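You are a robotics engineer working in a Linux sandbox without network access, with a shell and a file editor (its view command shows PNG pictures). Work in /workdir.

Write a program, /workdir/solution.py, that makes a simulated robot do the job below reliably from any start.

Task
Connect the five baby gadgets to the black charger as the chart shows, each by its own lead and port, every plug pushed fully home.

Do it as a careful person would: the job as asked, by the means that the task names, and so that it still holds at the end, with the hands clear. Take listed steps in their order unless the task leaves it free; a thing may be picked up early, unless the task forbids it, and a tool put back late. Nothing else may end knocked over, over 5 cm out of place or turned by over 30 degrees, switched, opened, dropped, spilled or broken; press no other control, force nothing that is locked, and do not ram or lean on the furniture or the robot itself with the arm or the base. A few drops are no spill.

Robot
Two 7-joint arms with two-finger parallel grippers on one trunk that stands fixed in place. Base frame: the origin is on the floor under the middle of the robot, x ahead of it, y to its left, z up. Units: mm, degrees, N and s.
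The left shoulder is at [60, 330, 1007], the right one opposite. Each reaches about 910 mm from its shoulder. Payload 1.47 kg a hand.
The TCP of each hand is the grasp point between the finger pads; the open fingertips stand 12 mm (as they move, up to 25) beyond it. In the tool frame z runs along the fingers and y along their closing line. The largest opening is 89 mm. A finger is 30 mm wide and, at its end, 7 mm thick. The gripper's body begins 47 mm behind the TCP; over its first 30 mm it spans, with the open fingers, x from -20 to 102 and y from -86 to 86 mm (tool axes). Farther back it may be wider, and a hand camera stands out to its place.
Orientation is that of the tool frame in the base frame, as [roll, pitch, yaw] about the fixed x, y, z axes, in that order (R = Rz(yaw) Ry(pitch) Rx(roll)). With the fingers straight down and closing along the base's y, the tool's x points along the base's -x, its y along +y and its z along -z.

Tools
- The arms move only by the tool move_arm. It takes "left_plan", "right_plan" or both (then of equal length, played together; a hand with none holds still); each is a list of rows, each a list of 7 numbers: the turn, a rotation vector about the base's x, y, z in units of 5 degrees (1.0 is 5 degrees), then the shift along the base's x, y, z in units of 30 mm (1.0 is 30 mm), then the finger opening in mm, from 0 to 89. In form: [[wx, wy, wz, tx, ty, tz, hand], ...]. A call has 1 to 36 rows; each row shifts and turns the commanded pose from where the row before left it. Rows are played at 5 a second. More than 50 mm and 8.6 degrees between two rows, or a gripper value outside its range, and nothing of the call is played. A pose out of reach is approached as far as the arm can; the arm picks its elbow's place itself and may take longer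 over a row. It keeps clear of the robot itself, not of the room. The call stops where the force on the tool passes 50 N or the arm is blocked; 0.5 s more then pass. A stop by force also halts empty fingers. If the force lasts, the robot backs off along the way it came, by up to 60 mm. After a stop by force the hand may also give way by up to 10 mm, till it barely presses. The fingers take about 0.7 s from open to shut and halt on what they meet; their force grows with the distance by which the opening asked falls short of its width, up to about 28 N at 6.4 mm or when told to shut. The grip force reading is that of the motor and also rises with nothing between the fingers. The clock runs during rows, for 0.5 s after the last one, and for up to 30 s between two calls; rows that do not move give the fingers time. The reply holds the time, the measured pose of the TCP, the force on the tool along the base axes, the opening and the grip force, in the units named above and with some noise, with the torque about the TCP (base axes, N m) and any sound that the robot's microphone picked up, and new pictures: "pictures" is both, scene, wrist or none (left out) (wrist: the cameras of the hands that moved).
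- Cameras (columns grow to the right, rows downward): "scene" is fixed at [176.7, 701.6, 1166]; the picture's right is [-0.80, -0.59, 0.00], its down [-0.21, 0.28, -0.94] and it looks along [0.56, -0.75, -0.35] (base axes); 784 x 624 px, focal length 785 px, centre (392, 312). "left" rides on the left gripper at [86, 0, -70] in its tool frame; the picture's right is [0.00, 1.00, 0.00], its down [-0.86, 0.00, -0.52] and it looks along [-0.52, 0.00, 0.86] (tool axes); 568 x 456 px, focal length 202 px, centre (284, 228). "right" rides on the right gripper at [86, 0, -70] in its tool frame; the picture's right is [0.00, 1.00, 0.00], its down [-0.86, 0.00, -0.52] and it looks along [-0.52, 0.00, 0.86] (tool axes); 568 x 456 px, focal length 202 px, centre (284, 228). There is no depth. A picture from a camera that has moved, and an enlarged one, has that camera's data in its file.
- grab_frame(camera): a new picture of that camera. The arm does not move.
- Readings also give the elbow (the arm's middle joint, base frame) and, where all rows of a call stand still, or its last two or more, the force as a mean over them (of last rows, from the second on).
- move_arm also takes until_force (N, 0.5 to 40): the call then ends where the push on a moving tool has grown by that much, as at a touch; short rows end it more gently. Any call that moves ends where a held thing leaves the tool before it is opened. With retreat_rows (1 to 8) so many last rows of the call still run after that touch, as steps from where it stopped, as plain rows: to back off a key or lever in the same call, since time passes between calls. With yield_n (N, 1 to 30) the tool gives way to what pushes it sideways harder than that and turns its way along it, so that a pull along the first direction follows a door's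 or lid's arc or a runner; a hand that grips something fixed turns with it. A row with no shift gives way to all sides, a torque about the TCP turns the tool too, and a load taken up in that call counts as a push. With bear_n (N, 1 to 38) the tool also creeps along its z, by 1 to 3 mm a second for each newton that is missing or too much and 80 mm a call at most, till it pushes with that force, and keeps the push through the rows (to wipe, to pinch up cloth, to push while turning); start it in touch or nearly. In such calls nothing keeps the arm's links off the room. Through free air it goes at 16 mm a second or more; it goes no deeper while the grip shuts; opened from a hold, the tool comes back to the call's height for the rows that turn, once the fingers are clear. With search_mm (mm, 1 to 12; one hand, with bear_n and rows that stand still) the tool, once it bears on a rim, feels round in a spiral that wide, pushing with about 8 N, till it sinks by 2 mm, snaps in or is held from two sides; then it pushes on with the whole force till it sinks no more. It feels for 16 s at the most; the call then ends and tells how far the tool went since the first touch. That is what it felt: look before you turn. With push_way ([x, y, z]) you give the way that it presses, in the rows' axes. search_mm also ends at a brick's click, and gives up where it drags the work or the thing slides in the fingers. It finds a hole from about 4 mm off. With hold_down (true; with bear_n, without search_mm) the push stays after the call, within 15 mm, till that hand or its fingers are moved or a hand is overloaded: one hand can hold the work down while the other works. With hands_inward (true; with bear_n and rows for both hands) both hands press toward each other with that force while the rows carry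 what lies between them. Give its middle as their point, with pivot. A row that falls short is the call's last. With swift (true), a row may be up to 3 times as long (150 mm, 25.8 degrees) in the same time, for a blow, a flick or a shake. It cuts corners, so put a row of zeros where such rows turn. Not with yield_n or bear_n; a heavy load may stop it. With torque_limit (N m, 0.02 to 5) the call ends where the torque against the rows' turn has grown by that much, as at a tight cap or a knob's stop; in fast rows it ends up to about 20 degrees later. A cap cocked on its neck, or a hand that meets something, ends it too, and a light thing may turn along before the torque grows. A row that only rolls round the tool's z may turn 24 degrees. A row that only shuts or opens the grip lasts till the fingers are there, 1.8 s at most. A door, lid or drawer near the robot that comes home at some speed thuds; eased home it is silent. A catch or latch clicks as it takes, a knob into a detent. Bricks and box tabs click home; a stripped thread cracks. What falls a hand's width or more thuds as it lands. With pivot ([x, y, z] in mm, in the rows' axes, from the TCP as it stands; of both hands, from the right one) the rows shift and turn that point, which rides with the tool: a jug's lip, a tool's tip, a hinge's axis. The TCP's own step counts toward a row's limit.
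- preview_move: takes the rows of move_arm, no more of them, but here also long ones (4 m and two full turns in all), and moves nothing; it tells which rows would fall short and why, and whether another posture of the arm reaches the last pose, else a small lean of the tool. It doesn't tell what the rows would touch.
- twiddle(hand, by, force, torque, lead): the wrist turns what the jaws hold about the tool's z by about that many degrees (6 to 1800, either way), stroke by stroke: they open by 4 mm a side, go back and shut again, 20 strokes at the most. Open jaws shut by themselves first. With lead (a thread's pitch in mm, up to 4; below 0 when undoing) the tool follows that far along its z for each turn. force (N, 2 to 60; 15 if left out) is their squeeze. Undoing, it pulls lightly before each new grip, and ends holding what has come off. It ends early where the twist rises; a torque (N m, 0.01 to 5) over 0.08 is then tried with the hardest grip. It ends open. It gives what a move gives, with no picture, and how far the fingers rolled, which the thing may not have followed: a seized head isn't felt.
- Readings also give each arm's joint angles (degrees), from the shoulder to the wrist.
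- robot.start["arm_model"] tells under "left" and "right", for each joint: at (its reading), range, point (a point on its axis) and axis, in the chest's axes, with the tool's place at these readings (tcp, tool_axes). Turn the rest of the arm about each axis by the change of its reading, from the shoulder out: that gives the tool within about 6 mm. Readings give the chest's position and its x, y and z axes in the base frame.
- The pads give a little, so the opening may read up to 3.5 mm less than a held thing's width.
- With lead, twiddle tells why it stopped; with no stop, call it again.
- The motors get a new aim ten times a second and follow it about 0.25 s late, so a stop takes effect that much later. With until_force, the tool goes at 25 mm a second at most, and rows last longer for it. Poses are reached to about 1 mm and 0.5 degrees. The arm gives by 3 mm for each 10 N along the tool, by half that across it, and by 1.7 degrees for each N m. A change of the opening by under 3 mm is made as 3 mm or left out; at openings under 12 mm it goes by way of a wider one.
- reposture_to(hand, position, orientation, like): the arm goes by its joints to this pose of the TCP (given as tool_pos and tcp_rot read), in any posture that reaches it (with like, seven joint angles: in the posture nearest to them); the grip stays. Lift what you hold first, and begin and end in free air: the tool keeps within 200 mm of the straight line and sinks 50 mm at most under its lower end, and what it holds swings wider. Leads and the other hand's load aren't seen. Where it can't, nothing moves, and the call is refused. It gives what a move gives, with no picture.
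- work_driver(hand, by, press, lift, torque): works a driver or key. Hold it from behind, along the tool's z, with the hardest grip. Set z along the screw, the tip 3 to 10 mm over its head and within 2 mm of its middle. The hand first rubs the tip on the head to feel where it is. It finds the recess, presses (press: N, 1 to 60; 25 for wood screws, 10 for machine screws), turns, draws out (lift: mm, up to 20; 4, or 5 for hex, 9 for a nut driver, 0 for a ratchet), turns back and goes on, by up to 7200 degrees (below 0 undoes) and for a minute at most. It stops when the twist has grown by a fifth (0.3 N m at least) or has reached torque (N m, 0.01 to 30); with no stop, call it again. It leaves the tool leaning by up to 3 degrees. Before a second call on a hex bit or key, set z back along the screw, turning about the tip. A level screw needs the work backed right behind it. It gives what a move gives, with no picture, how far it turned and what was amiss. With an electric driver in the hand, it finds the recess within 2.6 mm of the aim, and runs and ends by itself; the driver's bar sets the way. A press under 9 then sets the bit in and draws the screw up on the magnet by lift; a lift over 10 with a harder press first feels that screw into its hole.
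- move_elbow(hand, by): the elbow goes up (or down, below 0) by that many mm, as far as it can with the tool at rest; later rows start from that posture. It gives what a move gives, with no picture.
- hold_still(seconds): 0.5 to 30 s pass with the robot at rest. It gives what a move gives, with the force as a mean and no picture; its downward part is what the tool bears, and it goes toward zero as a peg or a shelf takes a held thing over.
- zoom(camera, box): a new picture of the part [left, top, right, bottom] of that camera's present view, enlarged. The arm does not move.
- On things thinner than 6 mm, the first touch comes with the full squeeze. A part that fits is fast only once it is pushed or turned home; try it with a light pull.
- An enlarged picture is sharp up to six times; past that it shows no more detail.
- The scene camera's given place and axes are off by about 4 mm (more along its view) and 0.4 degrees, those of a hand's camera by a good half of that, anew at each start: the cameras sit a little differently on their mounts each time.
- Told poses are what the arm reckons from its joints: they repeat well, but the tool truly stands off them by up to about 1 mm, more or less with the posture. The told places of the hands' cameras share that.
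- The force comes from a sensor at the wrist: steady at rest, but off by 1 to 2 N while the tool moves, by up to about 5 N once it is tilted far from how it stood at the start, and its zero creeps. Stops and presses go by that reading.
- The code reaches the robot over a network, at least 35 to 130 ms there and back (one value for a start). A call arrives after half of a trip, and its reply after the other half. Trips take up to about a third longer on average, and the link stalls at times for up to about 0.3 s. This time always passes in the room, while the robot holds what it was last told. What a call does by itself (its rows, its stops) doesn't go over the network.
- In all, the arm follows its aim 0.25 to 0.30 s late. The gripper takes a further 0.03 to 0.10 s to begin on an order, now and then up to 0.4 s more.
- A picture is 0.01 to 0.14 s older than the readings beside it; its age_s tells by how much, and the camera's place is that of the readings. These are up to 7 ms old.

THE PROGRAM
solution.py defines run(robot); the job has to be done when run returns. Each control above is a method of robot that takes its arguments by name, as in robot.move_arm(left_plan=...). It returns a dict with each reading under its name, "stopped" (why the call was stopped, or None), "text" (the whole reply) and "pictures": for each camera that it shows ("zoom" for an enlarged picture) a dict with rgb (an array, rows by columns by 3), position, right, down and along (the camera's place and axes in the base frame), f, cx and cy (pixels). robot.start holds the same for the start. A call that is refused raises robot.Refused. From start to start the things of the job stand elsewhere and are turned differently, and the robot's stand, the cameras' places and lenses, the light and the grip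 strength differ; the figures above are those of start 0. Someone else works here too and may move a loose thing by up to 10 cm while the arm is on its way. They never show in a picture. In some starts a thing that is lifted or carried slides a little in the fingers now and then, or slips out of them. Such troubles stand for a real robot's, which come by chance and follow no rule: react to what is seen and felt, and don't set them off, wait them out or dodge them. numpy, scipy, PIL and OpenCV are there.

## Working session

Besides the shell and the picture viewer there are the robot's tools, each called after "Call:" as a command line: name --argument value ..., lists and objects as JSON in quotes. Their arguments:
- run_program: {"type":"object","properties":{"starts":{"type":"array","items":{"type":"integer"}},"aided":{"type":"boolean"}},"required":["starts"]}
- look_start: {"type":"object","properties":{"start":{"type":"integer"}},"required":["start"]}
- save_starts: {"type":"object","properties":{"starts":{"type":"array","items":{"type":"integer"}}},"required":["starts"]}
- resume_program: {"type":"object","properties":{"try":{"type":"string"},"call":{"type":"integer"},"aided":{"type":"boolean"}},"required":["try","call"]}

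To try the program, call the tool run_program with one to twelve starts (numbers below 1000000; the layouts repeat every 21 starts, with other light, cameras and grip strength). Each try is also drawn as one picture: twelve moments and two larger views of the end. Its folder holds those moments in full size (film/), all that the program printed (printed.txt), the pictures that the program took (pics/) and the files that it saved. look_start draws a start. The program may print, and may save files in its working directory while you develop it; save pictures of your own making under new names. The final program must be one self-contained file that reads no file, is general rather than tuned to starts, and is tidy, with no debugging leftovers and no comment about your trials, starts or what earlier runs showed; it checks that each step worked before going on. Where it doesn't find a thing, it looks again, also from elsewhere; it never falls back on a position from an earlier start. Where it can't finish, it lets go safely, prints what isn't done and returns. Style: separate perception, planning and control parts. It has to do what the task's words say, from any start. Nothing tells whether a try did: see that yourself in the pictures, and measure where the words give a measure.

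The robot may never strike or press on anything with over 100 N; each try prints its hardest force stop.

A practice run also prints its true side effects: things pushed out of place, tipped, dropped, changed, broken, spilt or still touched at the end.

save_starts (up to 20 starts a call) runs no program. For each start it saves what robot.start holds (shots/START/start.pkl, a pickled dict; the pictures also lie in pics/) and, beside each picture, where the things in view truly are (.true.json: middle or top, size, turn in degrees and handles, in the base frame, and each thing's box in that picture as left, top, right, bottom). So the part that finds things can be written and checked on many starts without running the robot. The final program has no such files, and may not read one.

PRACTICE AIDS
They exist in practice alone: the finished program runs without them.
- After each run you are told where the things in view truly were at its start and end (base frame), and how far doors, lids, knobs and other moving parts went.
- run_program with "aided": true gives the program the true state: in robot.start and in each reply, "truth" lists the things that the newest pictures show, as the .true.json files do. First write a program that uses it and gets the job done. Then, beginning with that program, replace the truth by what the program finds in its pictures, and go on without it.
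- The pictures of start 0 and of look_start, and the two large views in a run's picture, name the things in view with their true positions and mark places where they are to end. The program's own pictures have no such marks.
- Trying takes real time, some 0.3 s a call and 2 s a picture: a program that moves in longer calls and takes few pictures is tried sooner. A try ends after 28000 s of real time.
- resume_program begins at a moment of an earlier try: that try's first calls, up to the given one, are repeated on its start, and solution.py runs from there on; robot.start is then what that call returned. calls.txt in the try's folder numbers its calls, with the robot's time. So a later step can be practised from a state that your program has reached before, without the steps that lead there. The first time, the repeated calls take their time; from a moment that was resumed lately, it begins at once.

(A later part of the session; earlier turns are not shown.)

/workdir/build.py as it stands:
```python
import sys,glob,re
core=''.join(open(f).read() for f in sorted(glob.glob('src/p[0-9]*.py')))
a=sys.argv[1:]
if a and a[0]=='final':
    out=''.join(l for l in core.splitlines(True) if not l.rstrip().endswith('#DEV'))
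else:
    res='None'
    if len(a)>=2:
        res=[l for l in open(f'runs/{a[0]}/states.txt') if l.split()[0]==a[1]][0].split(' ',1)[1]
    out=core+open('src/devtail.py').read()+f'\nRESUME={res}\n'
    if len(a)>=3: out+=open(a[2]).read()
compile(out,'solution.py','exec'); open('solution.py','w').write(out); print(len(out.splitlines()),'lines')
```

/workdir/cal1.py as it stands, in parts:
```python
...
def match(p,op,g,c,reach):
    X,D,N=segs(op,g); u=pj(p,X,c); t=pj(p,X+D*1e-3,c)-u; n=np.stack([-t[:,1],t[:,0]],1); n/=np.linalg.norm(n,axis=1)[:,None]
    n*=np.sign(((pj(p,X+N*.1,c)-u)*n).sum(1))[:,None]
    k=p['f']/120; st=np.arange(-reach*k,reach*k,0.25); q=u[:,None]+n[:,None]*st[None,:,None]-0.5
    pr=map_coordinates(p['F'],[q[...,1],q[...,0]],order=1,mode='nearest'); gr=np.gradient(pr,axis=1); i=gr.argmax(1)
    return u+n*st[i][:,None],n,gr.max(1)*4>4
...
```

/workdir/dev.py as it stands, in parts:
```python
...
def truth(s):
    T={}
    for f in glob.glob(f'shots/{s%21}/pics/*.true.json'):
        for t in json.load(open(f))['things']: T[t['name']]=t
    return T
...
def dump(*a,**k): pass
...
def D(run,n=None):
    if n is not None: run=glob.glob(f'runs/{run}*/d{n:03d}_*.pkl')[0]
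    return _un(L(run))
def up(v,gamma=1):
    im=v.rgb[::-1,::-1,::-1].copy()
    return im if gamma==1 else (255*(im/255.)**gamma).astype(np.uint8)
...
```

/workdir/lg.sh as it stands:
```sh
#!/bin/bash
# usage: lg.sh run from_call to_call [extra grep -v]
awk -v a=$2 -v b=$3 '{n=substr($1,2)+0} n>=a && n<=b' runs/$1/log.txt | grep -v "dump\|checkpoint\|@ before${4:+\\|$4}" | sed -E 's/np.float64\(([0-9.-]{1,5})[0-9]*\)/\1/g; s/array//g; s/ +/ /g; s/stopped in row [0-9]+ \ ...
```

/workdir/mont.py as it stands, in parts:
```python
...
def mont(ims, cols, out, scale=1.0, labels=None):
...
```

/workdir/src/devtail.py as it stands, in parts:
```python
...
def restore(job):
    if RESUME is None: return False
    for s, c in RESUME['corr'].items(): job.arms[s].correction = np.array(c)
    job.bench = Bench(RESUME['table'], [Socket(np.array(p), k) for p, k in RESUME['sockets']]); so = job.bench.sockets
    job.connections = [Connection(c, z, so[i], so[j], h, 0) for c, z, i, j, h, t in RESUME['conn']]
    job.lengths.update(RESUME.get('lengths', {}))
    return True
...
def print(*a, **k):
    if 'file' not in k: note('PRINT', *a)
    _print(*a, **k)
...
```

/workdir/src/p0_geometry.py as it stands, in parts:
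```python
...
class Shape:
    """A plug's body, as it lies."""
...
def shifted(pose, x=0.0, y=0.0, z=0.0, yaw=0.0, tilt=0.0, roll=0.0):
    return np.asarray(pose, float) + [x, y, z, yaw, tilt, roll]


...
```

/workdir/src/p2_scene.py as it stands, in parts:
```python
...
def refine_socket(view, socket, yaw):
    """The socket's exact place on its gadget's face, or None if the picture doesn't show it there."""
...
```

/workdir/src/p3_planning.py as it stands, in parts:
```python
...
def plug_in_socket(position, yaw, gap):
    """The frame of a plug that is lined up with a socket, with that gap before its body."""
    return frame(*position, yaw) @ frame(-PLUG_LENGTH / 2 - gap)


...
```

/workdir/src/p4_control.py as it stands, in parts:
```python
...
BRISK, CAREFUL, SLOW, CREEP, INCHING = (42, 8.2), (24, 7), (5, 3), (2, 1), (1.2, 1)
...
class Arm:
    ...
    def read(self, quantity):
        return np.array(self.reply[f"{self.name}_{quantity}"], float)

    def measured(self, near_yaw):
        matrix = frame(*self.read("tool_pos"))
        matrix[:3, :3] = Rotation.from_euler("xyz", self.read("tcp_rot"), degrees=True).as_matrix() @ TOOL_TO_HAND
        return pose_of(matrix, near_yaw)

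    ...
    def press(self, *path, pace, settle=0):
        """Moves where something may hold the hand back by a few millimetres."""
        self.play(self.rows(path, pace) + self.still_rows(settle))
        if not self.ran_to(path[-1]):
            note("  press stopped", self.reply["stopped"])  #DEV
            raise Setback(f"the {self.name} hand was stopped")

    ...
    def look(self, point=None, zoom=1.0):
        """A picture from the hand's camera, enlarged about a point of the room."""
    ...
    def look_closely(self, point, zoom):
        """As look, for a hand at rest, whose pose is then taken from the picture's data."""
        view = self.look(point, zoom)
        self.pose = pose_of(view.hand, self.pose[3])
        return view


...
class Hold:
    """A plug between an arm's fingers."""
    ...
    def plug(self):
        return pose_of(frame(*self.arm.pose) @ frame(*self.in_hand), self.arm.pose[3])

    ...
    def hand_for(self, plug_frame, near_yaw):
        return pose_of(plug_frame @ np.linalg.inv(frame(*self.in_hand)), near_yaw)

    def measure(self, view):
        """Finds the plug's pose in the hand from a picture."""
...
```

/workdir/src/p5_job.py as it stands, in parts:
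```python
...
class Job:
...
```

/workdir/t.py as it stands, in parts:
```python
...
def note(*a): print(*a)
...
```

View /workdir/v/a.png

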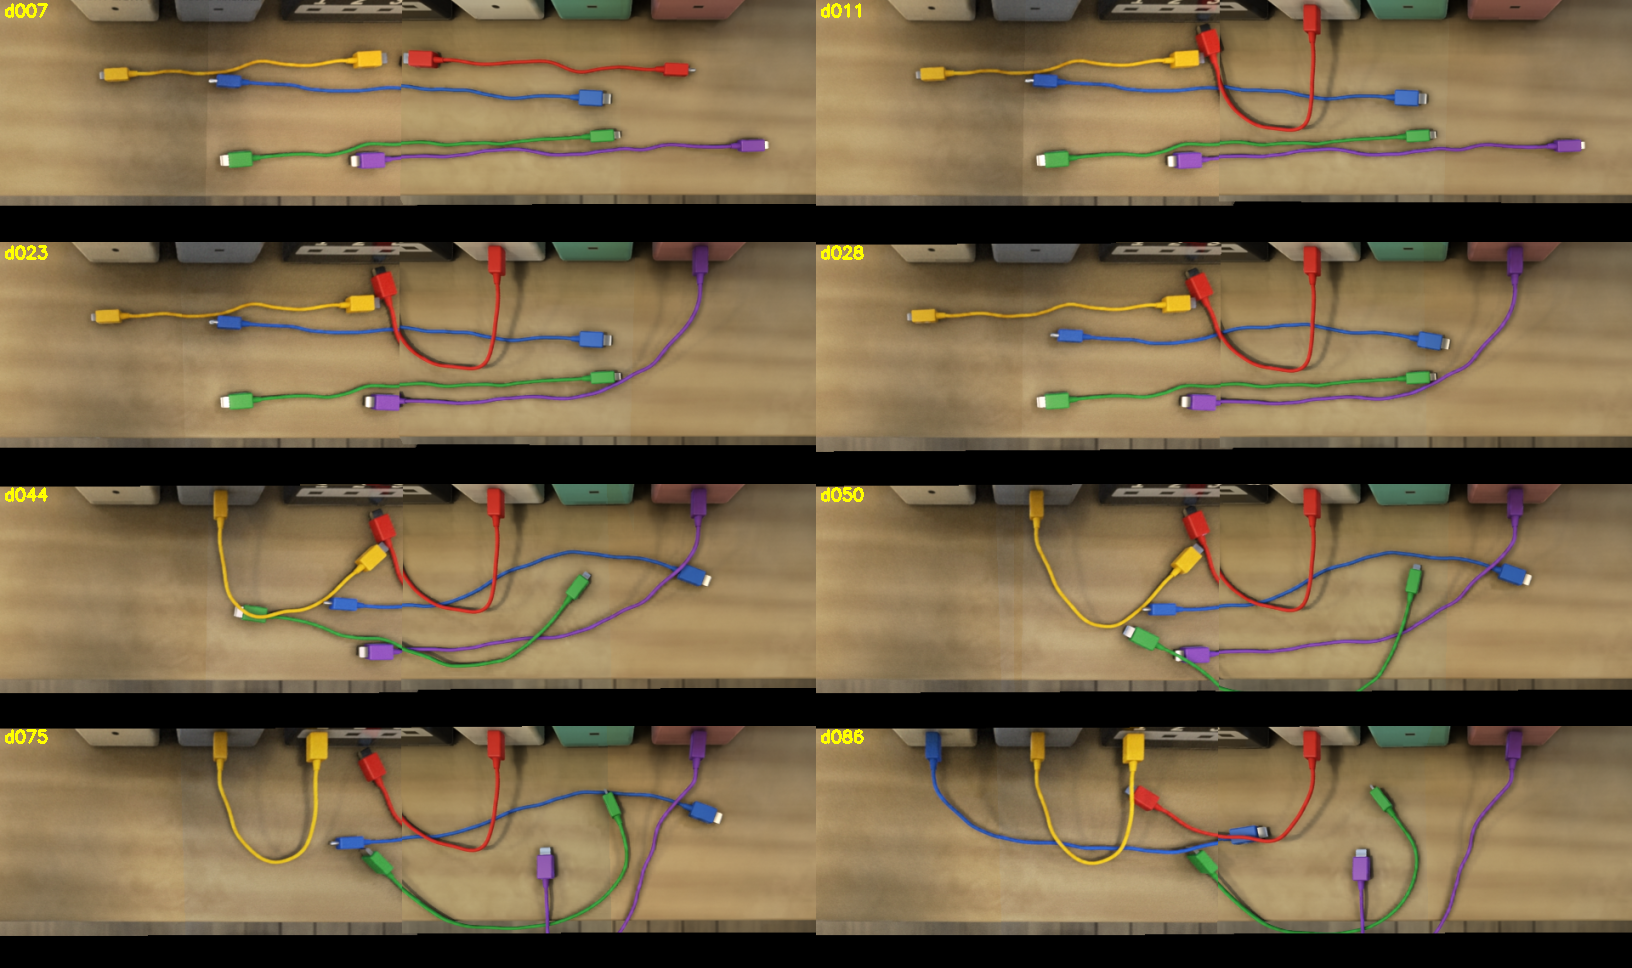

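```bash
cd /workdir && cat > ev.py <<'E'
import re,sys,glob
short={'the fingers came down on something':'ONTOP','the fingers were held up beside it':'HELDUP','another lead lies on it':'COVERED','it has shifted in the fingers':'SHIFTED','it did not go into its socket':'NOTIN','neither arm reaches':'REACH','the fingers are not closed on the plug alone':'WIDTH','its lead caught on something':'CAUGHT','it slipped out of the fingers':'SLIP','it is no longer where it was':'GONE','its socket is not where it was':'SOCKET'}
for run in sorted(glob.glob(f'runs/{sys.argv[1]}*')):
    out=[];t=0
    for l in open(run+'/log.txt'):
        m=re.match(r'\[(\d+) (\d+)s\] (.*)',l)
        if not m: out.append('TB'); break
        n,t,x=m.groups()
        if x.startswith('pick '):
            w=x.split(); out.append(f"| {n}:{w[1][0].upper()}{w[2][0]}{'m' if 'MOVE' in x else ''}")
        elif x.startswith('PRINT'):
            y=x.split(': ',1)[-1]; out.append(short.get(y,'SHORT' if 'did not get' in y else y[:30]))
        elif x.strip().startswith('push') and ' True ' in x: out.append('ok')
        elif x.strip().startswith('drag '): out.append('drag')
        elif x.strip().startswith('carry stopped'): out.append('c!')
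        elif x.strip().startswith('regrip'): out.append('rg')
        elif x.startswith('DONE'): out.append(x)
    print(run[5:],t+'s',*out)
E
python ev.py 012; grep -h "short" runs/012_*/log.txt | sed -E 's/ +/ /g' | cut -c1-210 | awk 'NR%2==0' | head -24
```

```text
012_start0 1451s | 55:Ly ok | 92:Lr rg | 119:Lr SHORT | 187:Lg ok | 232:Lp SHORT | 302:Lb SHORT | 375:Sr SHORT | 445:Sy ok | 491:Sb ok | 521:Sp ok | 552:Sr NOTIN | 611:Lb | 636:Lb ONTOP | 651:Ly SHORT | 661:Ly SHORT | 671:Sr SOCKET TB
012_start12 635s | 57:Lb SHORT | 129:Sr ok | 159:Sbm | 182:Ly WIDTH | 202:Lp rg NOTIN TB
012_start13 1246s | 55:Sr ok | 86:Lb SHIFTED | 130:Lp SHIFTED | 174:Lr SHORT | 242:Sbm | 264:Sy SHORT | 335:Lb NOTIN | 397:Lp SOCKET REACH | 485:Sy rg | 511:Sy NOTIN TB
012_start19 1052s | 64:Sr ok | 95:Ly NOTIN | 188:Lp ok SHORT | 221:Lb ok | 258:Sg ok | 289:Lgm | 313:Sbm WIDTH | 333:Sbm | 357:Sy ok | 388:Lp the plug looked at was the lea | 399:Sp NOTIN | 509:Sp ok | 539:Sb | 557:Sb SHORT TB
012_start4 1459s | 64:Sr ok | 96:Ly HELDUP | 114:Lr ONTOP | 129:Ly HELDUP | 147:Lr ONTOP | 161:Sp ok | 194:Lr ONTOP | 208:Sbm | 230:Sbm | 252:Sg WIDTH | 271:Sg SHORT | 339:Sy ok | 368:Lgm | 392:Lbm COVERED | 412:Lbm COVERED | 433:Lp SHORT | 506:Lp SHORT | 577:Ly ok | 611:Lp SHIFTED | 639:Lr SHORT | 706:Sb ok | 739:Lb ONTOP | 754:Lg ONTOP | 768:Sg | 785:Sg | 802:Lb ONTOP | 818:Lg | 835:Lg | 852:Lp ok DONE ['large blue plug', 'large green plug', 'small green plug', 'large red plug']
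012_start5 1283s | 56:Ly c! SLIP | 78:Lbm | 102:Sr ok | 132:Sp NOTIN | 244:Ly SHORT | 314:Lgm | 334:Lb SHORT drag | 418:Lr ok | 447:Lg | 465:Sg | 481:Sg | 497:Sg REACH | 523:Sy ok | 552:Lg the plug looked at was the lea | 564:Lb NOTIN TB
[290 574s] short left [681.4 3.6 798. 0. 2.3 0.1] [675.1 4.5 798. 0.2 2.5 0.3] None [ 0. 0.4 -0.3] [ 17.1 57.3 20.2 61.1 -20.7 62.6 -142.3]
[434 926s] short right [673.3 -85.2 796.1 0. 18.9 0.1] [667.8 -84.5 796.5 -0. 19. -0.1] None [ 0.3 -0.7 -0.3] [ -2.3 42.7 30.4 96.5 -48.5 35.5 -124.1]
[664 1334s] short left [675.7 143. 795.9 -1.9 4. 0. ] [674.8 131.4 837.2 -0.6 4.5 -0.1] stopped in row 5 (left hand): the force on the tool passed its limit at 52 N (the readings [-3.4 0.6 5.2] [ -19.6 54.5 56.
[118 222s] short right [629.2 70.1 795.8 -0.3 5.4 -0. ] [622.7 70. 795. -0.7 5.3 0.1] None [ 0. 0.3 -0.5] [ 10.3 61.7 45.7 66.7 -47.6 64.8 -121.9]
[84 129s] short left [640.4 373.7 968.6 0. -5. 0. ] [640.6 278.8 967.9 0.7 -5. 0.8] None [-0.5 0.3 0. ] [-171.3 -26.8 175.3 80.1 1.8 78.3 -175.3]
[323 659s] short left [628.2 202. 797.9 -0.1 14. 0.1] [623.2 202.8 798.2 -0. 13.8 0.4] None [ 0. -0.6 -0.2] [ -14.9 30.3 29.1 114.4 -36. 29.3 -140.7]
[477 929s] preview right right hand would fall short: row 3, 4 (row 3: joint 7 at its end (1 is at the shoulder); short by 17.0 mm and 3.0 degrees; another posture of the arm reaches the last pose)
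[479 929s] preview left left hand would fall short: row 8, 9, 10, 11, 12, 13, 14, 15, 16, 17 (row 8: joint 1, 7 at its end (1 is at the shoulder); short by 9.0 mm and 11.0 degrees; another posture of the arm re
[211 400s] short left [677.1 -45.9 822.7 0.1 4.3 -0.3] [672. -46.7 818.8 -0. 4.3 -0.6] None [-6. 0.3 -2.9] [ 15.8 64.4 36.9 50.5 -37.1 70.1 -134.5]
[582 1052s] short right [618.3 -21.7 909.9 -89.6 5. 0. ] [626.6 -23.9 900.6 -89.5 4.1 0.2] None [ 0.4 0.2 -0.2] [ 2.6 48.2 45.3 69.1 -36.4 78.2 -43.9]
[494 779s] short left [628.2 -52.5 796.5 0.2 5.9 -0.3] [622.9 -51.9 797.3 0.5 5.9 -0.2] None [ 0.1 -0.2 0.3] [ 11.6 55.4 36.9 72.7 -39.1 58.9 -125.2]
[695 1186s] short left [629.4 -13.2 801.9 0.8 3.5 -8.5] [624.3 -12.9 801.6 1.1 3.1 -8.4] None [0.2 0. 0.2] [ -10.4 62.7 60.8 81.9 -54.5 59.9 -121.7]
[394 785s] short left [628.9 118.1 797. 359.9 4.5 -0.1] [623.6 118.4 796.7 359.9 4.2 0.2] None [ 0.8 -0.1 -0.5] [ 62.3 48.6 -51.4 96.8 44.5 52.9 174.5]
[516 953s] preview right right hand would fall short: row 6, 7, 8, 9, 10 (row 6: the arm is stretched; short by 16.0 mm and 5.0 degrees; another posture of the arm reaches the last pose)
[669 1283s] short left [614.9 95.6 909.3 288.7 5. 0. ] [605.8 95.9 910.5 288.9 5.5 -0.2] None [ 0.1 -0.4 -0.7] [ 56.7 30.9 -43.4 94.3 28.8 62. 113.4]
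```

```bash
cd /workdir && python - <<'E'
import json
d=json.load(open('shots/4/pics/000_scene.true.json'))
for t in d['things'][:30]: print(json.dumps(t)[:230])
E
./lg.sh 012_start13 86 108 | cut -c1-170; cat runs/012_start13/states.txt | cut -c1-60 | head -5
```

```text
{"name": "yellow lead", "centre": [635.0, 171.0, 743.0], "corners": [[627.0, 297.0, 746.0], [627.0, 297.0, 746.0], [643.0, 45.0, 746.0], [643.0, 45.0, 746.0]], "top_z": 746.0, "box": [289, 279, 382, 330]}
{"name": "large yellow plug", "centre": [644.0, 24.0, 746.0], "size": [18.0, 12.0, 47.0], "yaw": -176.0, "tilt": 90, "foot_top_z": [740.0, 752.0], "box": [381, 328, 406, 344]}
{"name": "small yellow plug", "centre": [626.0, 317.0, 746.0], "size": [14.0, 12.0, 44.0], "yaw": 4.0, "tilt": 90, "foot_top_z": [740.0, 752.0], "box": [274, 269, 291, 281]}
{"name": "blue lead", "centre": [607.0, -26.0, 743.0], "corners": [[617.0, 165.0, 746.0], [598.0, -216.0, 746.0], [598.0, -216.0, 746.0], [617.0, 165.0, 746.0]], "top_z": 746.0, "box": [325, 307, 484, 423]}
{"name": "large blue plug", "centre": [596.0, -238.0, 746.0], "size": [18.0, 12.0, 47.0], "yaw": 177.0, "tilt": 90, "foot_top_z": [740.0, 752.0], "box": [482, 420, 514, 444]}
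{"name": "small blue plug", "centre": [618.0, 187.0, 746.0], "size": [14.0, 12.0, 48.0], "yaw": -3.0, "tilt": 90, "foot_top_z": [740.0, 752.0], "box": [311, 296, 327, 309]}
{"name": "green lead", "centre": [541.0, -39.0, 743.0], "corners": [[528.0, 152.0, 746.0], [528.0, 152.0, 746.0], [551.0, -230.0, 746.0], [551.0, -230.0, 746.0]], "top_z": 746.0, "box": [282, 326, 463, 443]}
{"name": "large green plug", "centre": [526.0, 173.0, 746.0], "size": [18.0, 12.0, 47.0], "yaw": 5.0, "tilt": 90, "foot_top_z": [740.0, 752.0], "box": [262, 314, 283, 330]}
{"name": "small green plug", "centre": [552.0, -250.0, 746.0], "size": [14.0, 12.0, 44.0], "yaw": -177.0, "tilt": 90, "foot_top_z": [740.0, 752.0], "box": [461, 440, 494, 463]}
{"name": "red lead", "centre": [636.0, -190.0, 743.0], "corners": [[641.0, -64.0, 746.0], [631.0, -316.0, 746.0], [631.0, -316.0, 746.0], [641.0, -64.0, 746.0]], "top_z": 746.0, "box": [430, 360, 565, 453]}
{"name": "large red plug", "centre": [642.0, -43.0, 746.0], "size": [18.0, 12.0, 47.0], "yaw": -2.0, "tilt": 90, "foot_top_z": [740.0, 752.0], "box": [408, 345, 432, 363]}
{"name": "small red plug", "centre": [630.0, -338.0, 746.0], "size": [14.0, 12.0, 48.0], "yaw": 178.0, "tilt": 90, "foot_top_z": [740.0, 752.0], "box": [564, 450, 599, 476]}
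{"name": "purple lead", "centre": [534.0, -204.0, 743.0], "corners": [[527.0, -3.0, 746.0], [527.0, -3.0, 746.0], [540.0, -404.0, 746.0], [540.0, -404.0, 746.0]], "top_z": 746.0, "box": [338, 369, 576, 534]}
{"name": "large purple plug", "centre": [525.0, 19.0, 746.0], "size": [18.0, 12.0, 47.0], "yaw": 3.0, "tilt": 90, "foot_top_z": [740.0, 752.0], "box": [315, 354, 340, 372]}
{"name": "small purple plug", "centre": [541.0, -425.0, 746.0], "size": [14.0, 12.0, 44.0], "yaw": -178.0, "tilt": 90, "foot_top_z": [740.0, 752.0], "box": [575, 530, 617, 562]}
{"name": "sound machine", "centre": [726.0, 202.0, 781.0], "size": [92.0, 76.0, 82.0], "yaw": -90.0, "tilt": 0, "foot_top_z": [740.0, 821.0], "box": [333, 231, 399, 298]}
[86 133s] pick large blue plug right 0 (15, 0) 
[88 138s] fits 0.77 l0 [598.9, -197.8, 745.4, -91.6, -1.7, 0.1] 0.52 l1 [599.2, -194.3, 748.6, -89.3, 1.3, 28.9]
[90 139s] fits 0.81 l0 [599.2, -197.8, 745.7, -91.4, -2.0, 0.4] 0.48 s0 [597.2, -197.7, 745.6, -91.4, -1.4, 0.5]
[93 144s] touch True 0.88 [0.2 0.4 0.2] ([599.4, -190.6, 764.3, -91.4, 4. , 0. ]), opening=30.0, sweep=0, lo=30.0, cost=0.0)
[96 146s] held 18.0 was [5.4 0.1 -20.7 -0.2 -6. 0.3] is [5.5 0.4 -20.6 0. -5.9 -0.3] 0.59
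[102 165s] held 18.0 was [5.5 0.4 -20.6 0. -5.9 -0.3] is [5.8 0.5 -20.6 -0.1 -6. -0.3] 0.62
[102 165s] socket 0 [-0. -0.8 0.2] 0.97
[103 169s] rehearse [-0.1 1.1 0.6 -0.1 0.3 0.1]
[104 172s] rehearse [-0.3 0.4 -0.8 -0.1 -0.4 0.2]
[105 175s] rehearse [0.1 0.4 0.6 0.2 -0.2 0.1]
[106 178s] peck 0.0 0.0 [0.9 1. 0.1 -0.1 0. -0. ] [-6.3 -0.6 1.6]
[107 181s] peck 0.0 0.6 [1.1 -0.3 0.1 -0.1 0. -0. ] [-6.5 -1.1 1.6]
[108 184s] peck 0.0 -0.6 [0.8 -0.6 0. -0.2 0. -0.1] [-7.1 -2.9 3.6]
49 {'corr': {1: [[0.9999997943009786, -0.0006403110952620515
78 {'corr': {1: [[0.9999997943009786, -0.0006403110952620515
123 {'corr': {1: [[0.9999997943009786, -0.000640311095262051
167 {'corr': {1: [[0.9999997943009786, -0.000640311095262051
236 {'corr': {1: [[0.9999997943009786, -0.000640311095262051
```

```bash
cd /workdir && cat > x2.py <<'E'
def _run(robot):
    job = Job(robot); restore(job); bench = job.bench
    arm = min(job.arms.values(), key=lambda a: a.read("grip_width"))
    arm.opening = 0.0
    conn = [c for c in job.connections if str(c) == "large blue plug"][0]
    socket = conn.socket; tip = 9.0
    hold = Hold(arm, "blue", Shape("large"), np.array([5.8, 0.5, -20.6, -0.1, -6, -0.3]))
    view = arm.look_closely(0.6 * hold.plug[:3] + 0.4 * socket.position, 4.6)
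    hold.measure(view); position = refine_socket(view, socket, bench.yaw)
    hand_at = lambda gap: hold.hand_for(plug_in_socket(position, bench.yaw, gap), 0)
    np.set_printoptions(precision=2)
    def go(*path, pace=SLOW, settle=0, tag=''):
        arm.press(*path, pace=pace, settle=settle)
        e = arm.measured(0) - path[-1]
        note(tag, e, arm.read("ft_force"), arm.read("joint angles") if tag.startswith('J') else '')
        return e
    p = hand_at(tip + 10)
    go(p, tag='J')
    for _ in range(3): go(p, tag='still')
    for _ in range(4): go(shifted(p, x=-8), p, tag='xcycle')
    for k in (1, 2, 3, 4, 3, 2, 1, 0): go(shifted(p, z=0.4 * k), tag=f'z{k}')
    for k in (1, 2, 3, 4, 3, 2, 1, 0): go(shifted(p, y=0.4 * k), tag=f'y{k}')
    for _ in range(2):
        go(*[shifted(p, x=-a, y=a, z=a) for a in (3, -2.2, 1.5, -1, 0.5, 0)], tag='degauss')
    for _ in range(3): go(shifted(p, x=-6, y=-4, z=4), p, tag='diag')
    for k in (0.4, 0.8, 0.4, 0): go(shifted(p, x=-6, y=-4, z=4 + k), shifted(p, z=k), tag=f'diag z{k}')
    e = go(shifted(p, x=-5), *np.linspace(shifted(p, x=-5), shifted(p, x=8), 8), tag='line')
    q = shifted(p, x=8) - e * (0, 1, 1, 0, 0, 0)
    for k in range(1, 12):
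        arm.press(shifted(q, x=1.5 * k), pace=SLOW, settle=2)
        note('in', k, (arm.measured(0) - hand_at(tip)), arm.read("ft_force"), arm.read("ft_torque"), 'snap' in arm.reply['text'])
        if k in (1, 3, 6, 11): dump('in', view=arm.look(position, 6))
        if arm.read("ft_force")[0] < -28: break
E
python build.py 012_start13 78 x2.py
```

```text
1666 lines
```

Call:
resume_program --try "012_start13" --call 102 --aided true

```text
start 13: the program ran to its end; ended at 222 s after 50 calls; force stops 0; side effects: chg blue lead a is still touched; picture: runs/013_start13/film.png
truly, at the start (base frame, mm): yellow lead middle [578.0, 171.0, 743.0]; large yellow plug middle [605.0, 26.0, 749.0], turned -168.0 degrees; small yellow plug middle [556.0, 315.0, 746.0], turned 5.0 degrees; blue lead middle [605.0, 16.0, 743.0]; large blue plug middle [600.0, -196.0, 746.0], turned 179.0 degrees; small blue plug middle [611.0, 229.0, 746.0], turned -1.0 degrees; green lead middle [576.0, -73.0, 744.0]; large green plug middle [619.0, 134.0, 747.0], turned -19.0 degrees; small green plug middle [557.0, -283.0, 746.0], turned 176.0 degrees; red lead middle [619.0, -225.0, 743.0]; large red plug middle [637.0, -78.0, 746.0], turned -7.0 degrees; small red plug middle [602.0, -372.0, 746.0], turned 173.0 degrees; purple lead middle [515.0, -133.0, 743.0]; large purple plug middle [516.0, 89.0, 746.0], turned 0.0 degrees; small purple plug middle [514.0, -355.0, 746.0], turned 180.0 degrees; milk warmer middle [712.0, -138.0, 806.0], turned -86.0 degrees
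truly, at the end (base frame, mm): yellow lead middle [578.0, 171.0, 743.0]; large yellow plug middle [604.0, 26.0, 748.0], turned -169.0 degrees; small yellow plug middle [556.0, 315.0, 746.0], turned 6.0 degrees; blue lead middle [602.0, 71.0, 756.0]; large blue plug middle [674.0, 74.0, 777.0], turned -90.0 degrees; small blue plug middle [582.0, 221.0, 746.0], turned -172.0 degrees; green lead middle [576.0, -73.0, 744.0]; large green plug middle [621.0, 133.0, 747.0], turned -21.0 degrees; small green plug middle [557.0, -283.0, 746.0], turned 176.0 degrees; red lead middle [601.0, -56.0, 766.0]; large red plug middle [648.0, 64.0, 749.0], turned -45.0 degrees; small red plug middle [675.0, -138.0, 778.0], turned -90.0 degrees; purple lead middle [515.0, -133.0, 743.0]; large purple plug middle [516.0, 89.0, 746.0], turned 0.0 degrees; small purple plug middle [514.0, -355.0, 746.0], turned 180.0 degrees; five-port charger middle [727.0, 36.0, 777.0], turned -90.0 degrees
```

```bash
cd /workdir; d=$(ls -d runs/* | tail -1); echo $d; sed -E 's/ +/ /g; s/\[ /[/g' $d/log.txt | cut -c1-170
```

```text
runs/013_start13
[1 0s] held 18.0 was [5.8 0.5 -20.6 -0.1 -6. -0.3] is [5.6 -0.4 -20.5 0.2 -6.1 -0.1] 0.57
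[1 0s] dump 1 held
[1 0s] socket 0 [-0. -0.9 0.2] 0.98
[2 167s] J [0.67 0.87 -0.47 0.04 0.13 0.06] [0. 0.7 -0.6] [13.5 66.9 45.9 55.9 -49.2 68. -125.6]
[3 168s] still [0.67 0.77 -0.17 0.04 0.23 0.06] [0. 0.6 -0.6] 
[4 169s] still [0.67 0.77 -0.27 0.04 0.23 0.06] [0. 0.6 -0.6] 
[5 170s] still [0.67 0.77 -0.27 0.04 0.23 0.06] [0. 0.6 -0.7] 
[6 171s] xcycle [1.07 0.77 -0.27 -0.06 0.13 0.06] [-0.3 0.3 -0.4] 
[7 172s] xcycle [0.47 0.57 -0.27 -0.05 0.23 0.16] [-0.3 0.2 0. ] 
[8 174s] xcycle [0.67 0.57 -0.67 -0.06 0.23 0.06] [-0.5 0.4 0.1] 
[9 176s] xcycle [0.87 1.07 -0.37 0.04 0.13 0.06] [-0.2 0.1 0.1] 
[10 176s] z1 [0.77 0.77 0.43 0.04 0.23 0.06] [-0.1 0.5 -0.4] 
[11 177s] z2 [0.77 0.77 -0.17 0.04 0.23 0.06] [-0.2 0.5 -0.3] 
[12 178s] z3 [0.67 0.77 0.53 0.04 0.23 0.06] [-0.2 0.4 -0.3] 
[13 179s] z4 [0.67 0.77 0.03 0.04 0.23 0.06] [-0.2 0.4 -0.3] 
[14 180s] z3 [0.67 0.77 0.43 0.04 0.23 0.06] [-0.2 0.5 -0.3] 
[15 181s] z2 [0.77 0.57 -0.27 0.04 0.23 0.06] [-0.4 0.4 -0.3] 
[16 182s] z1 [0.77 0.67 0.23 0.04 0.23 0.06] [-0.3 0.4 -0.3] 
[17 182s] z0 [0.77 0.67 0.63 0.04 0.23 0.06] [-0.3 0.4 -0.3] 
[18 183s] y1 [0.77 0.27 0.63 0.04 0.23 0.06] [-0.4 0.3 -0.3] 
[19 184s] y2 [0.47 1.37 0.43 0.04 0.23 0.06] [-0.3 0.5 -0.4] 
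[20 185s] y3 [0.67 0.67 0.43 0.04 0.23 0.06] [-0.3 0.5 -0.4] 
[21 186s] y4 [0.67 0.27 0.43 0.04 0.23 0.06] [-0.3 0.4 -0.4] 
[22 187s] y3 [0.67 0.77 0.43 0.04 0.23 0.06] [-0.3 0.5 -0.4] 
[23 188s] y2 [0.67 1.07 0.43 0.04 0.23 0.06] [-0.3 0.4 -0.3] 
[24 188s] y1 [0.87 0.07 0.73 0.05 0.23 0.16] [-0.4 0.5 -0.2] 
[25 189s] y0 [0.77 0.67 0.63 0.04 0.23 0.06] [-0.4 0.6 -0.4] 
[26 192s] degauss [0.57 0.97 0.43 0.04 0.23 0.06] [0.1 0.5 0.1] 
[27 194s] degauss [0.47 0.97 0.63 0.04 0.23 0.06] [0. 0.3 0. ] 
[28 196s] diag [0.27 0.47 0.33 0.04 0.23 0.06] [-0.3 0.2 -0.3] 
[29 197s] diag [0.37 0.27 0.63 0.04 0.23 0.06] [0. 0.2 -0.1] 
[30 198s] diag [0.87 0.77 0.33 0.04 0.13 0.06] [-0.3 0.4 0.1] 
[31 200s] diag z0.4 [0.37 0.37 -0.17 0.04 0.13 0.06] [-0.1 0.9 -0.4] 
[32 202s] diag z0.8 [0.37 1.07 0.33 0.05 0.23 0.16] [0.4 0.1 -0.5] 
[33 203s] diag z0.4 [0.37 0.57 0.43 0.05 0.13 0.16] [-0.4 0.2 0. ] 
[34 204s] diag z0 [0.37 0.77 0.63 0.05 0.23 0.16] [-0.2 1. 0.3] 
[35 207s] line [0.17 0.97 0.83 0.04 0.13 0.06] [-1.3 -0.2 0.7] 
[36 208s] in 1 [-0.73 1.1 0.73 0.05 0.13 0.16] [-2.7 0.3 1.6] [-0.06 0.05 0. ] False
[37 208s] dump 2 in
[38 210s] in 2 [-0.13 1.2 1.03 0.04 0.03 0.06] [-5.8 -0.9 1.8] [-0.08 0.04 -0.02] False
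[39 211s] in 3 [0.37 1. 1.13 0.14 -0.07 0.06] [-7.9 -1.5 2.7] [-0.12 0.06 -0.04] False
[40 211s] dump 3 in
[41 213s] in 4 [1.77 1. 1.13 0.04 -0.07 0.06] [-10.4 -2.3 4.9] [-0.12 0.04 -0.07] False
[42 214s] in 5 [2.27 1. 1.13 0.03 -0.17 -0.04] [-11.8 -3.2 5.6] [-0.13 0.06 -0.09] False
[43 215s] in 6 [3.97 1.1 1.03 0.03 -0.07 -0.04] [-9.7 -2.1 4.9] [-0.16 0.06 -0.07] False
[44 215s] dump 4 in
[45 217s] in 7 [5.87 1.1 1.03 0.04 -0.07 0.06] [-9.6 -2. 5. ] [-0.15 0.07 -0.07] True
[46 218s] in 8 [6.57 1. 1.13 0.13 -0.17 -0.04] [-11.9 -3.1 5.5] [-0.15 0.12 -0.06] False
[47 219s] in 9 [6.67 1. 1.23 0.22 -0.47 -0.14] [-16.3 -4.8 7.2] [-0.15 0.19 -0.06] False
[48 220s] in 10 [6.77 1.1 1.33 0.21 -0.57 -0.24] [-19.2 -7.4 8.1] [-0.15 0.24 -0.06] False
[49 222s] in 11 [6.87 1.1 1.43 0.2 -0.77 -0.34] [-22.6 -9.1 9.3] [-0.2 0.31 -0.08] False
[50 222s] dump 5 in
```

```bash
cd /workdir && python - <<'E'
exec(open('dev.py').read())
ims=[up(D('013_start13',n)['view'],0.7) for n in (1,2,3,5)]
mont(ims,4,'v/a.png',0.8,['held','in1','in3','home'])
E
```

```text
(no output)
```

View /workdir/v/a.png

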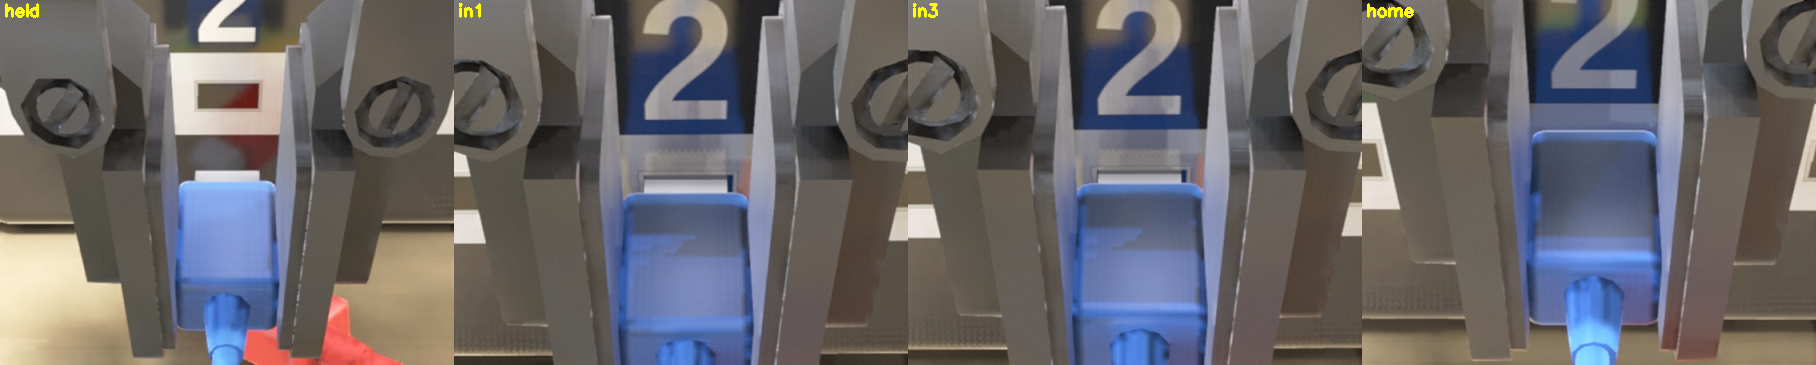

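```bash
cd /workdir && ./lg.sh 012_start4 768 850 "order\|survey" | cut -c1-200; echo; ./lg.sh 012_start5 447 562 "order\|peck\|rehear" | cut -c1-200
```

```text
[768 1287s] pick small green plug right -360 (-15, -15) 
[771 1298s] fits 0.82 s1 [626.5, -208.6, 747.0, -322.5, -0.1, -0.4] 0.74 l1 [624.9, -209.8, 748.0, -322.5, -0.1, -0.2]
[773 1300s] fits 0.80 s1 [627.1, -208.3, 746.0, -322.9, -1.2, 0.2] 0.76 l1 [626.7, -208.6, 744.7, -322.8, -4.0, 0.2]
[776 1304s] touch True 0.89 [-0.3 0.6 0.1] ([622.7, -211.6, 764.5, -322.9, 0. , 0. ]), opening=24.0, sweep=0, lo=24.0, cost=0.0)
[785 1312s] pick small green plug right -360 (-15, -30) 
[787 1316s] fits 0.84 s1 [624.2, -196.7, 746.8, -319.2, -0.0, 0.3] 0.74 l1 [622.6, -198.0, 747.8, -319.3, -0.3, 0.4]
[789 1317s] fits 0.76 s1 [624.6, -196.8, 746.5, -319.7, -0.8, 0.1] 0.70 l1 [624.2, -197.1, 745.2, -319.7, -2.9, 0.0]
[792 1322s] touch True 0.69 [0.1 0.6 0. ] ([620.4, -200.4, 764.5, -319.7, 0. , 0. ]), opening=24.0, sweep=0, lo=24.0, cost=0.0)
[802 1332s] pick large blue plug right 0 (-60, 120) 
[805 1341s] fits 0.76 l0 [584.4, -52.8, 745.3, -79.0, -3.4, 2.9] 0.54 s0 [584.2, -52.1, 746.1, -68.3, -1.6, 4.1]
[807 1343s] fits 0.72 l0 [584.2, -52.4, 746.4, -79.1, -6.8, 3.5] 0.48 s0 [584.1, -52.0, 746.7, -68.8, -4.5, 4.5]
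[810 1348s] touch True 3.51 [-0.1 0.6 0.7] ([582.9, -45.4, 765.5, -79.1, 4. , 0. ]), opening=30.0, sweep=76, lo=0.0, cost=8.119)
[810 1348s] PRINT large blue plug: the fingers came down on something
[818 1355s] pick large green plug left 0 (-30, -30) 
[820 1357s] fits 0.79 l1 [554.3, 5.7, 748.5, 41.7, -0.8, -1.7] 0.74 s1 [555.3, 7.1, 747.6, 41.2, -0.7, -5.0]
[822 1359s] fits 0.74 s1 [554.3, 5.3, 750.1, 41.8, -0.4, -0.7] 0.74 l1 [554.1, 5.2, 748.6, 42.0, -2.2, -0.1]
[825 1364s] touch True 0.29 [-0.1 -0.3 0.8] ([550.2, 1.7, 764.5, 41.8, 0. , 0. ]), opening=24.0, sweep=0, lo=24.0, cost=7.937)
[835 1374s] pick large green plug left 0 (0, -45) 
[837 1378s] fits 0.81 l1 [536.8, 19.4, 748.7, 53.5, -0.4, -1.0] 0.75 s1 [537.7, 21.2, 747.4, 52.4, 0.2, -2.2]
[839 1380s] fits 0.79 l1 [536.7, 18.7, 749.5, 53.8, -0.6, 0.5] 0.76 s1 [536.8, 18.9, 751.1, 53.6, 1.1, 0.5]
[842 1385s] touch True 0.59 [-0.3 0.2 0.7] ([533.4, 14.3, 764.5, 53.8, 0. , 0. ]), opening=24.0, sweep=0, lo=24.0, cost=0.0)

[447 866s] pick large green plug left 0 (-45, -60) 
[449 870s] fits 0.83 l1 [566.8, 275.4, 748.2, 81.5, -0.2, 0.4] 0.79 s1 [567.1, 277.2, 747.3, 81.4, 0.0, -0.2]
[451 872s] fits 0.79 l1 [566.9, 275.2, 748.9, 81.5, 1.2, 0.2] 0.78 s1 [567.0, 275.3, 750.3, 81.5, 3.5, 0.1]
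[454 876s] touch True 0.36 [0.5 -0.2 0. ] ([566.1, 269.7, 764. , 81.5, 0. , 0. ]), opening=24.0, sweep=50, lo=0.0, cost=2.5)
[457 881s] sweep False [0. 0. 0.9 0. 0. 0. ] [0.6 0.2 -0.3]
[464 889s] survey ly[552, 91, -75]20 sy[513, 338, 121]15 lg[586, 270, 74]13 sg[592, -146, -86]12 lb[525, 8, -77]17 sb[630, 381, 81]14 lp[516, 72, 53]19 sp[513, -321, -71]15
[465 889s] pick small green plug right 0 (0, 0) 
[467 894s] fits 0.84 s1 [591.6, -150.3, 745.5, -86.0, -0.7, -0.0] 0.71 l1 [591.4, -148.1, 746.6, -86.1, -0.4, -0.0]
[469 895s] fits 0.82 s1 [591.7, -150.2, 745.7, -86.1, 0.2, -0.0] 0.75 l1 [591.7, -149.9, 744.2, -86.1, -1.5, 0.0]
[472 900s] touch True 1.36 [0.4 -0.3 0.4] ([591.3, -144.7, 764. , -86.1, 0. , 0. ]), opening=24.0, sweep=0, lo=24.0, cost=0.0)
[480 910s] survey ly[552, 91, -76]20 sy[513, 339, 121]15 lg[587, 271, 74]13 sg[574, -147, -89]11 lb[525, 9, -76]17 sb[630, 380, 81]14 lp[516, 72, 54]19 sp[513, -321, -72]15
[481 910s] pick small green plug right 0 (0, 0) 
[483 914s] fits 0.84 s1 [572.5, -151.8, 746.0, -88.3, -0.8, 0.0] 0.72 l1 [572.4, -149.9, 746.6, -88.4, -0.4, 0.0]
[485 915s] fits 0.82 s1 [572.6, -151.9, 745.7, -88.2, 0.3, -0.1] 0.76 l1 [572.6, -151.6, 744.3, -88.1, -1.8, 0.1]
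[488 920s] touch True 1.16 [0.4 0. 0.1] ([572.4, -146.4, 764. , -88.2, 0. , 0. ]), opening=24.0, sweep=0, lo=24.0, cost=0.0)
[496 929s] survey ly[552, 91, -75]20 sy[513, 338, 121]15 lg[587, 271, 74]13 sg[589, -147, -86]12 lb[525, 9, -75]17 sb[630, 380, 80]14 lp[516, 71, 53]19 sp[513, -321, -73]15
[497 929s] pick small green plug right 0 (0, 0) 
[499 933s] fits 0.82 s1 [588.2, -150.6, 745.8, -85.9, -0.3, -0.7] 0.70 l1 [587.9, -148.2, 747.0, -86.0, -0.1, -1.4]
[501 935s] fits 0.81 s1 [588.3, -150.4, 746.0, -85.9, 0.1, -0.5] 0.73 l1 [588.3, -150.1, 744.5, -85.9, -1.5, -0.0]
[504 939s] touch True 1.46 [0.1 -0.2 -0.1] ([587.9, -144.9, 764. , -85.9, 0. , 0. ]), opening=24.0, sweep=0, lo=24.0, cost=0.0)
[512 948s] survey ly[552, 91, -75]20 sy[513, 338, 121]15 lg[571, -148, -87]12 sg[587, 271, 74]13 lb[525, 9, -77]17 sb[631, 380, 80]14 lp[516, 71, 54]19 sp[513, -321, -72]15
[514 951s] preview left left hand would fall short: row 11, 12 (row 11: the arm is stretched; short by 25.0 mm and 0.0 degrees; no clear posture reaches the last pose from here; it does with the tool 
[516 953s] preview right right hand would fall short: row 6, 7, 8, 9, 10 (row 6: the arm is stretched; short by 16.0 mm and 5.0 degrees; another posture of the arm reaches the last pose)
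[517 953s] preview right right hand would fall short: row 6, 7, 8, 9, 10, 11 (row 6: joint 7 at its end (1 is at the shoulder); short by 30.0 mm and 3.0 degrees; another posture of the arm reaches the
[517 953s] PRINT small green plug: neither arm reaches
[522 955s] survey ly[552, 90, -74]20 sy[513, 338, 122]15 lg[571, -148, -88]12 sg[587, 270, 73]13 lb[525, 9, -74]17 sb[630, 380, 79]14 lp[516, 71, 54]19 sp[513, -321, -72]15
[523 955s] pick small yellow plug left 0 (15, 0) 
[525 961s] fits 0.83 s0 [512.6, 338.3, 746.6, 121.5, -0.2, 0.5] 0.65 l1 [514.2, 335.2, 748.8, 123.6, 0.2, 7.8]
[527 962s] fits 0.80 s0 [512.6, 338.5, 746.2, 122.0, -0.2, 1.1] 0.47 l1 [515.7, 333.3, 752.2, 122.9, 0.1, 4.4]
[530 966s] touch True 1.08 [0.4 -0.6 0.1] ([518.1, 329.8, 766.6, 122. , 12. , 0. ]), opening=26.0, sweep=0, lo=26.0, cost=0.0)
[533 969s] held 14.0 was [5.5 -0.6 -23.8 -0.5 -12.3 1.1] is [5.6 0.4 -23.9 -0.1 -12.7 -0.4] 0.61
[539 981s] held 14.0 was [5.6 0.4 -23.9 -0.1 -12.7 -0.4] is [5.7 -0.3 -23.9 -0. -13. 0.3] 0.59
[539 981s] socket 0 [-0. -0.1 0.7] 0.9
[542 990s] push 18 True [1.4 -0.3 0.6 -0.1 -0.9 0. ] [-15. 1.5 4. ] 14.0 None
[550 995s] survey ly[548, 86, -66]20 lg[563, -151, -90]13 sg[590, 270, 64]17 lb[526, 3, -72]17 sb[628, 372, 79]14 lp[517, 71, 49]20 sp[513, -321, -72]15
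[552 997s] pick large green plug right 0 (0, 0) 
[554 1001s] fits 0.86 s0 [562.0, -153.9, 744.2, -89.0, -1.1, -1.2] 0.64 l1 [562.3, -149.5, 748.3, -87.4, 0.1, 5.6]
[556 1002s] fits 0.82 s0 [562.2, -153.4, 745.5, -88.7, -0.9, 0.2] 0.48 l0 [564.0, -153.1, 745.6, -89.1, -1.6, -3.4]
[556 1002s] PRINT large green plug: the plug looked at was the lead's other one
[562 1007s] survey ly[548, 86, -67]20 lg[563, -151, -88]14 sg[589, 270, 65]17 lb[527, 3, -72]17 sb[628, 372, 79]14 lp[516, 71, 53]20 sp[513, -322, -72]15
```

```bash
cd /workdir && cat > inits.py <<'E'
exec(open('dev.py').read())
import re
G={'yellow':'sound machine','blue':'night light','green':'fan','red':'warmer','purple':'pump'}
for s in range(21):
    T=truth(s); ch=[t for n,t in T.items() if 'charger' in n][0]
    gad={c:[t for n,t in T.items() if g in n and 'label' not in n][0] for c,g in G.items()}
    face=688 if ch['centre'][0]<740 else 739
    row=[]
    for i,c in enumerate(G):
        Lp,Sp=T[f'large {c} plug'],T[f'small {c} plug']
        py=ch['centre'][1]+(2-i)*38; gy=gad[c]['centre'][1]
        row.append(f"{c[0]} d{face-Lp['centre'][0]:3.0f},{face-Sp['centre'][0]:3.0f} L{Lp['centre'][1]:4.0f}>{py:4.0f} S{Sp['centre'][1]:4.0f}>{gy:4.0f}")
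    print(f'{s:2d}',' |'.join(row))
E
python inits.py
```

```text
Traceback (most recent call last):
  File "/workdir/inits.py", line 5, in <module>
    T=truth(s); ch=[t for n,t in T.items() if 'charger' in n][0]
                   ~~~~~~~~~~~~~~~~~~~~~~~~~~~~~~~~~~~~~~~~~~^^^
IndexError: list index out of range
```

```bash
cd /workdir && python - <<'E'
exec(open('dev.py').read())
print([n for n in truth(4) if 'plug' not in n and 'lead' not in n])
print([len(truth(s)) for s in range(21)], [any('charger' in n for n in truth(s)) for s in range(21)])
E
ls shots | wc -l; ls shots/4 shots/4/pics
```

```text
['sound machine']
[16, 15, 16, 16, 16, 16, 16, 16, 16, 16, 15, 16, 16, 16, 16, 16, 16, 16, 16, 16, 16] [False, False, False, False, False, False, False, False, False, False, False, False, False, False, False, False, False, False, False, False, False]
40
shots/4:
pics
start.pkl

shots/4/pics:
000_left.json
000_left.png
000_left.true.json
000_right.json
000_right.png
000_right.true.json
000_scene.json
000_scene.png
000_scene.true.json
```

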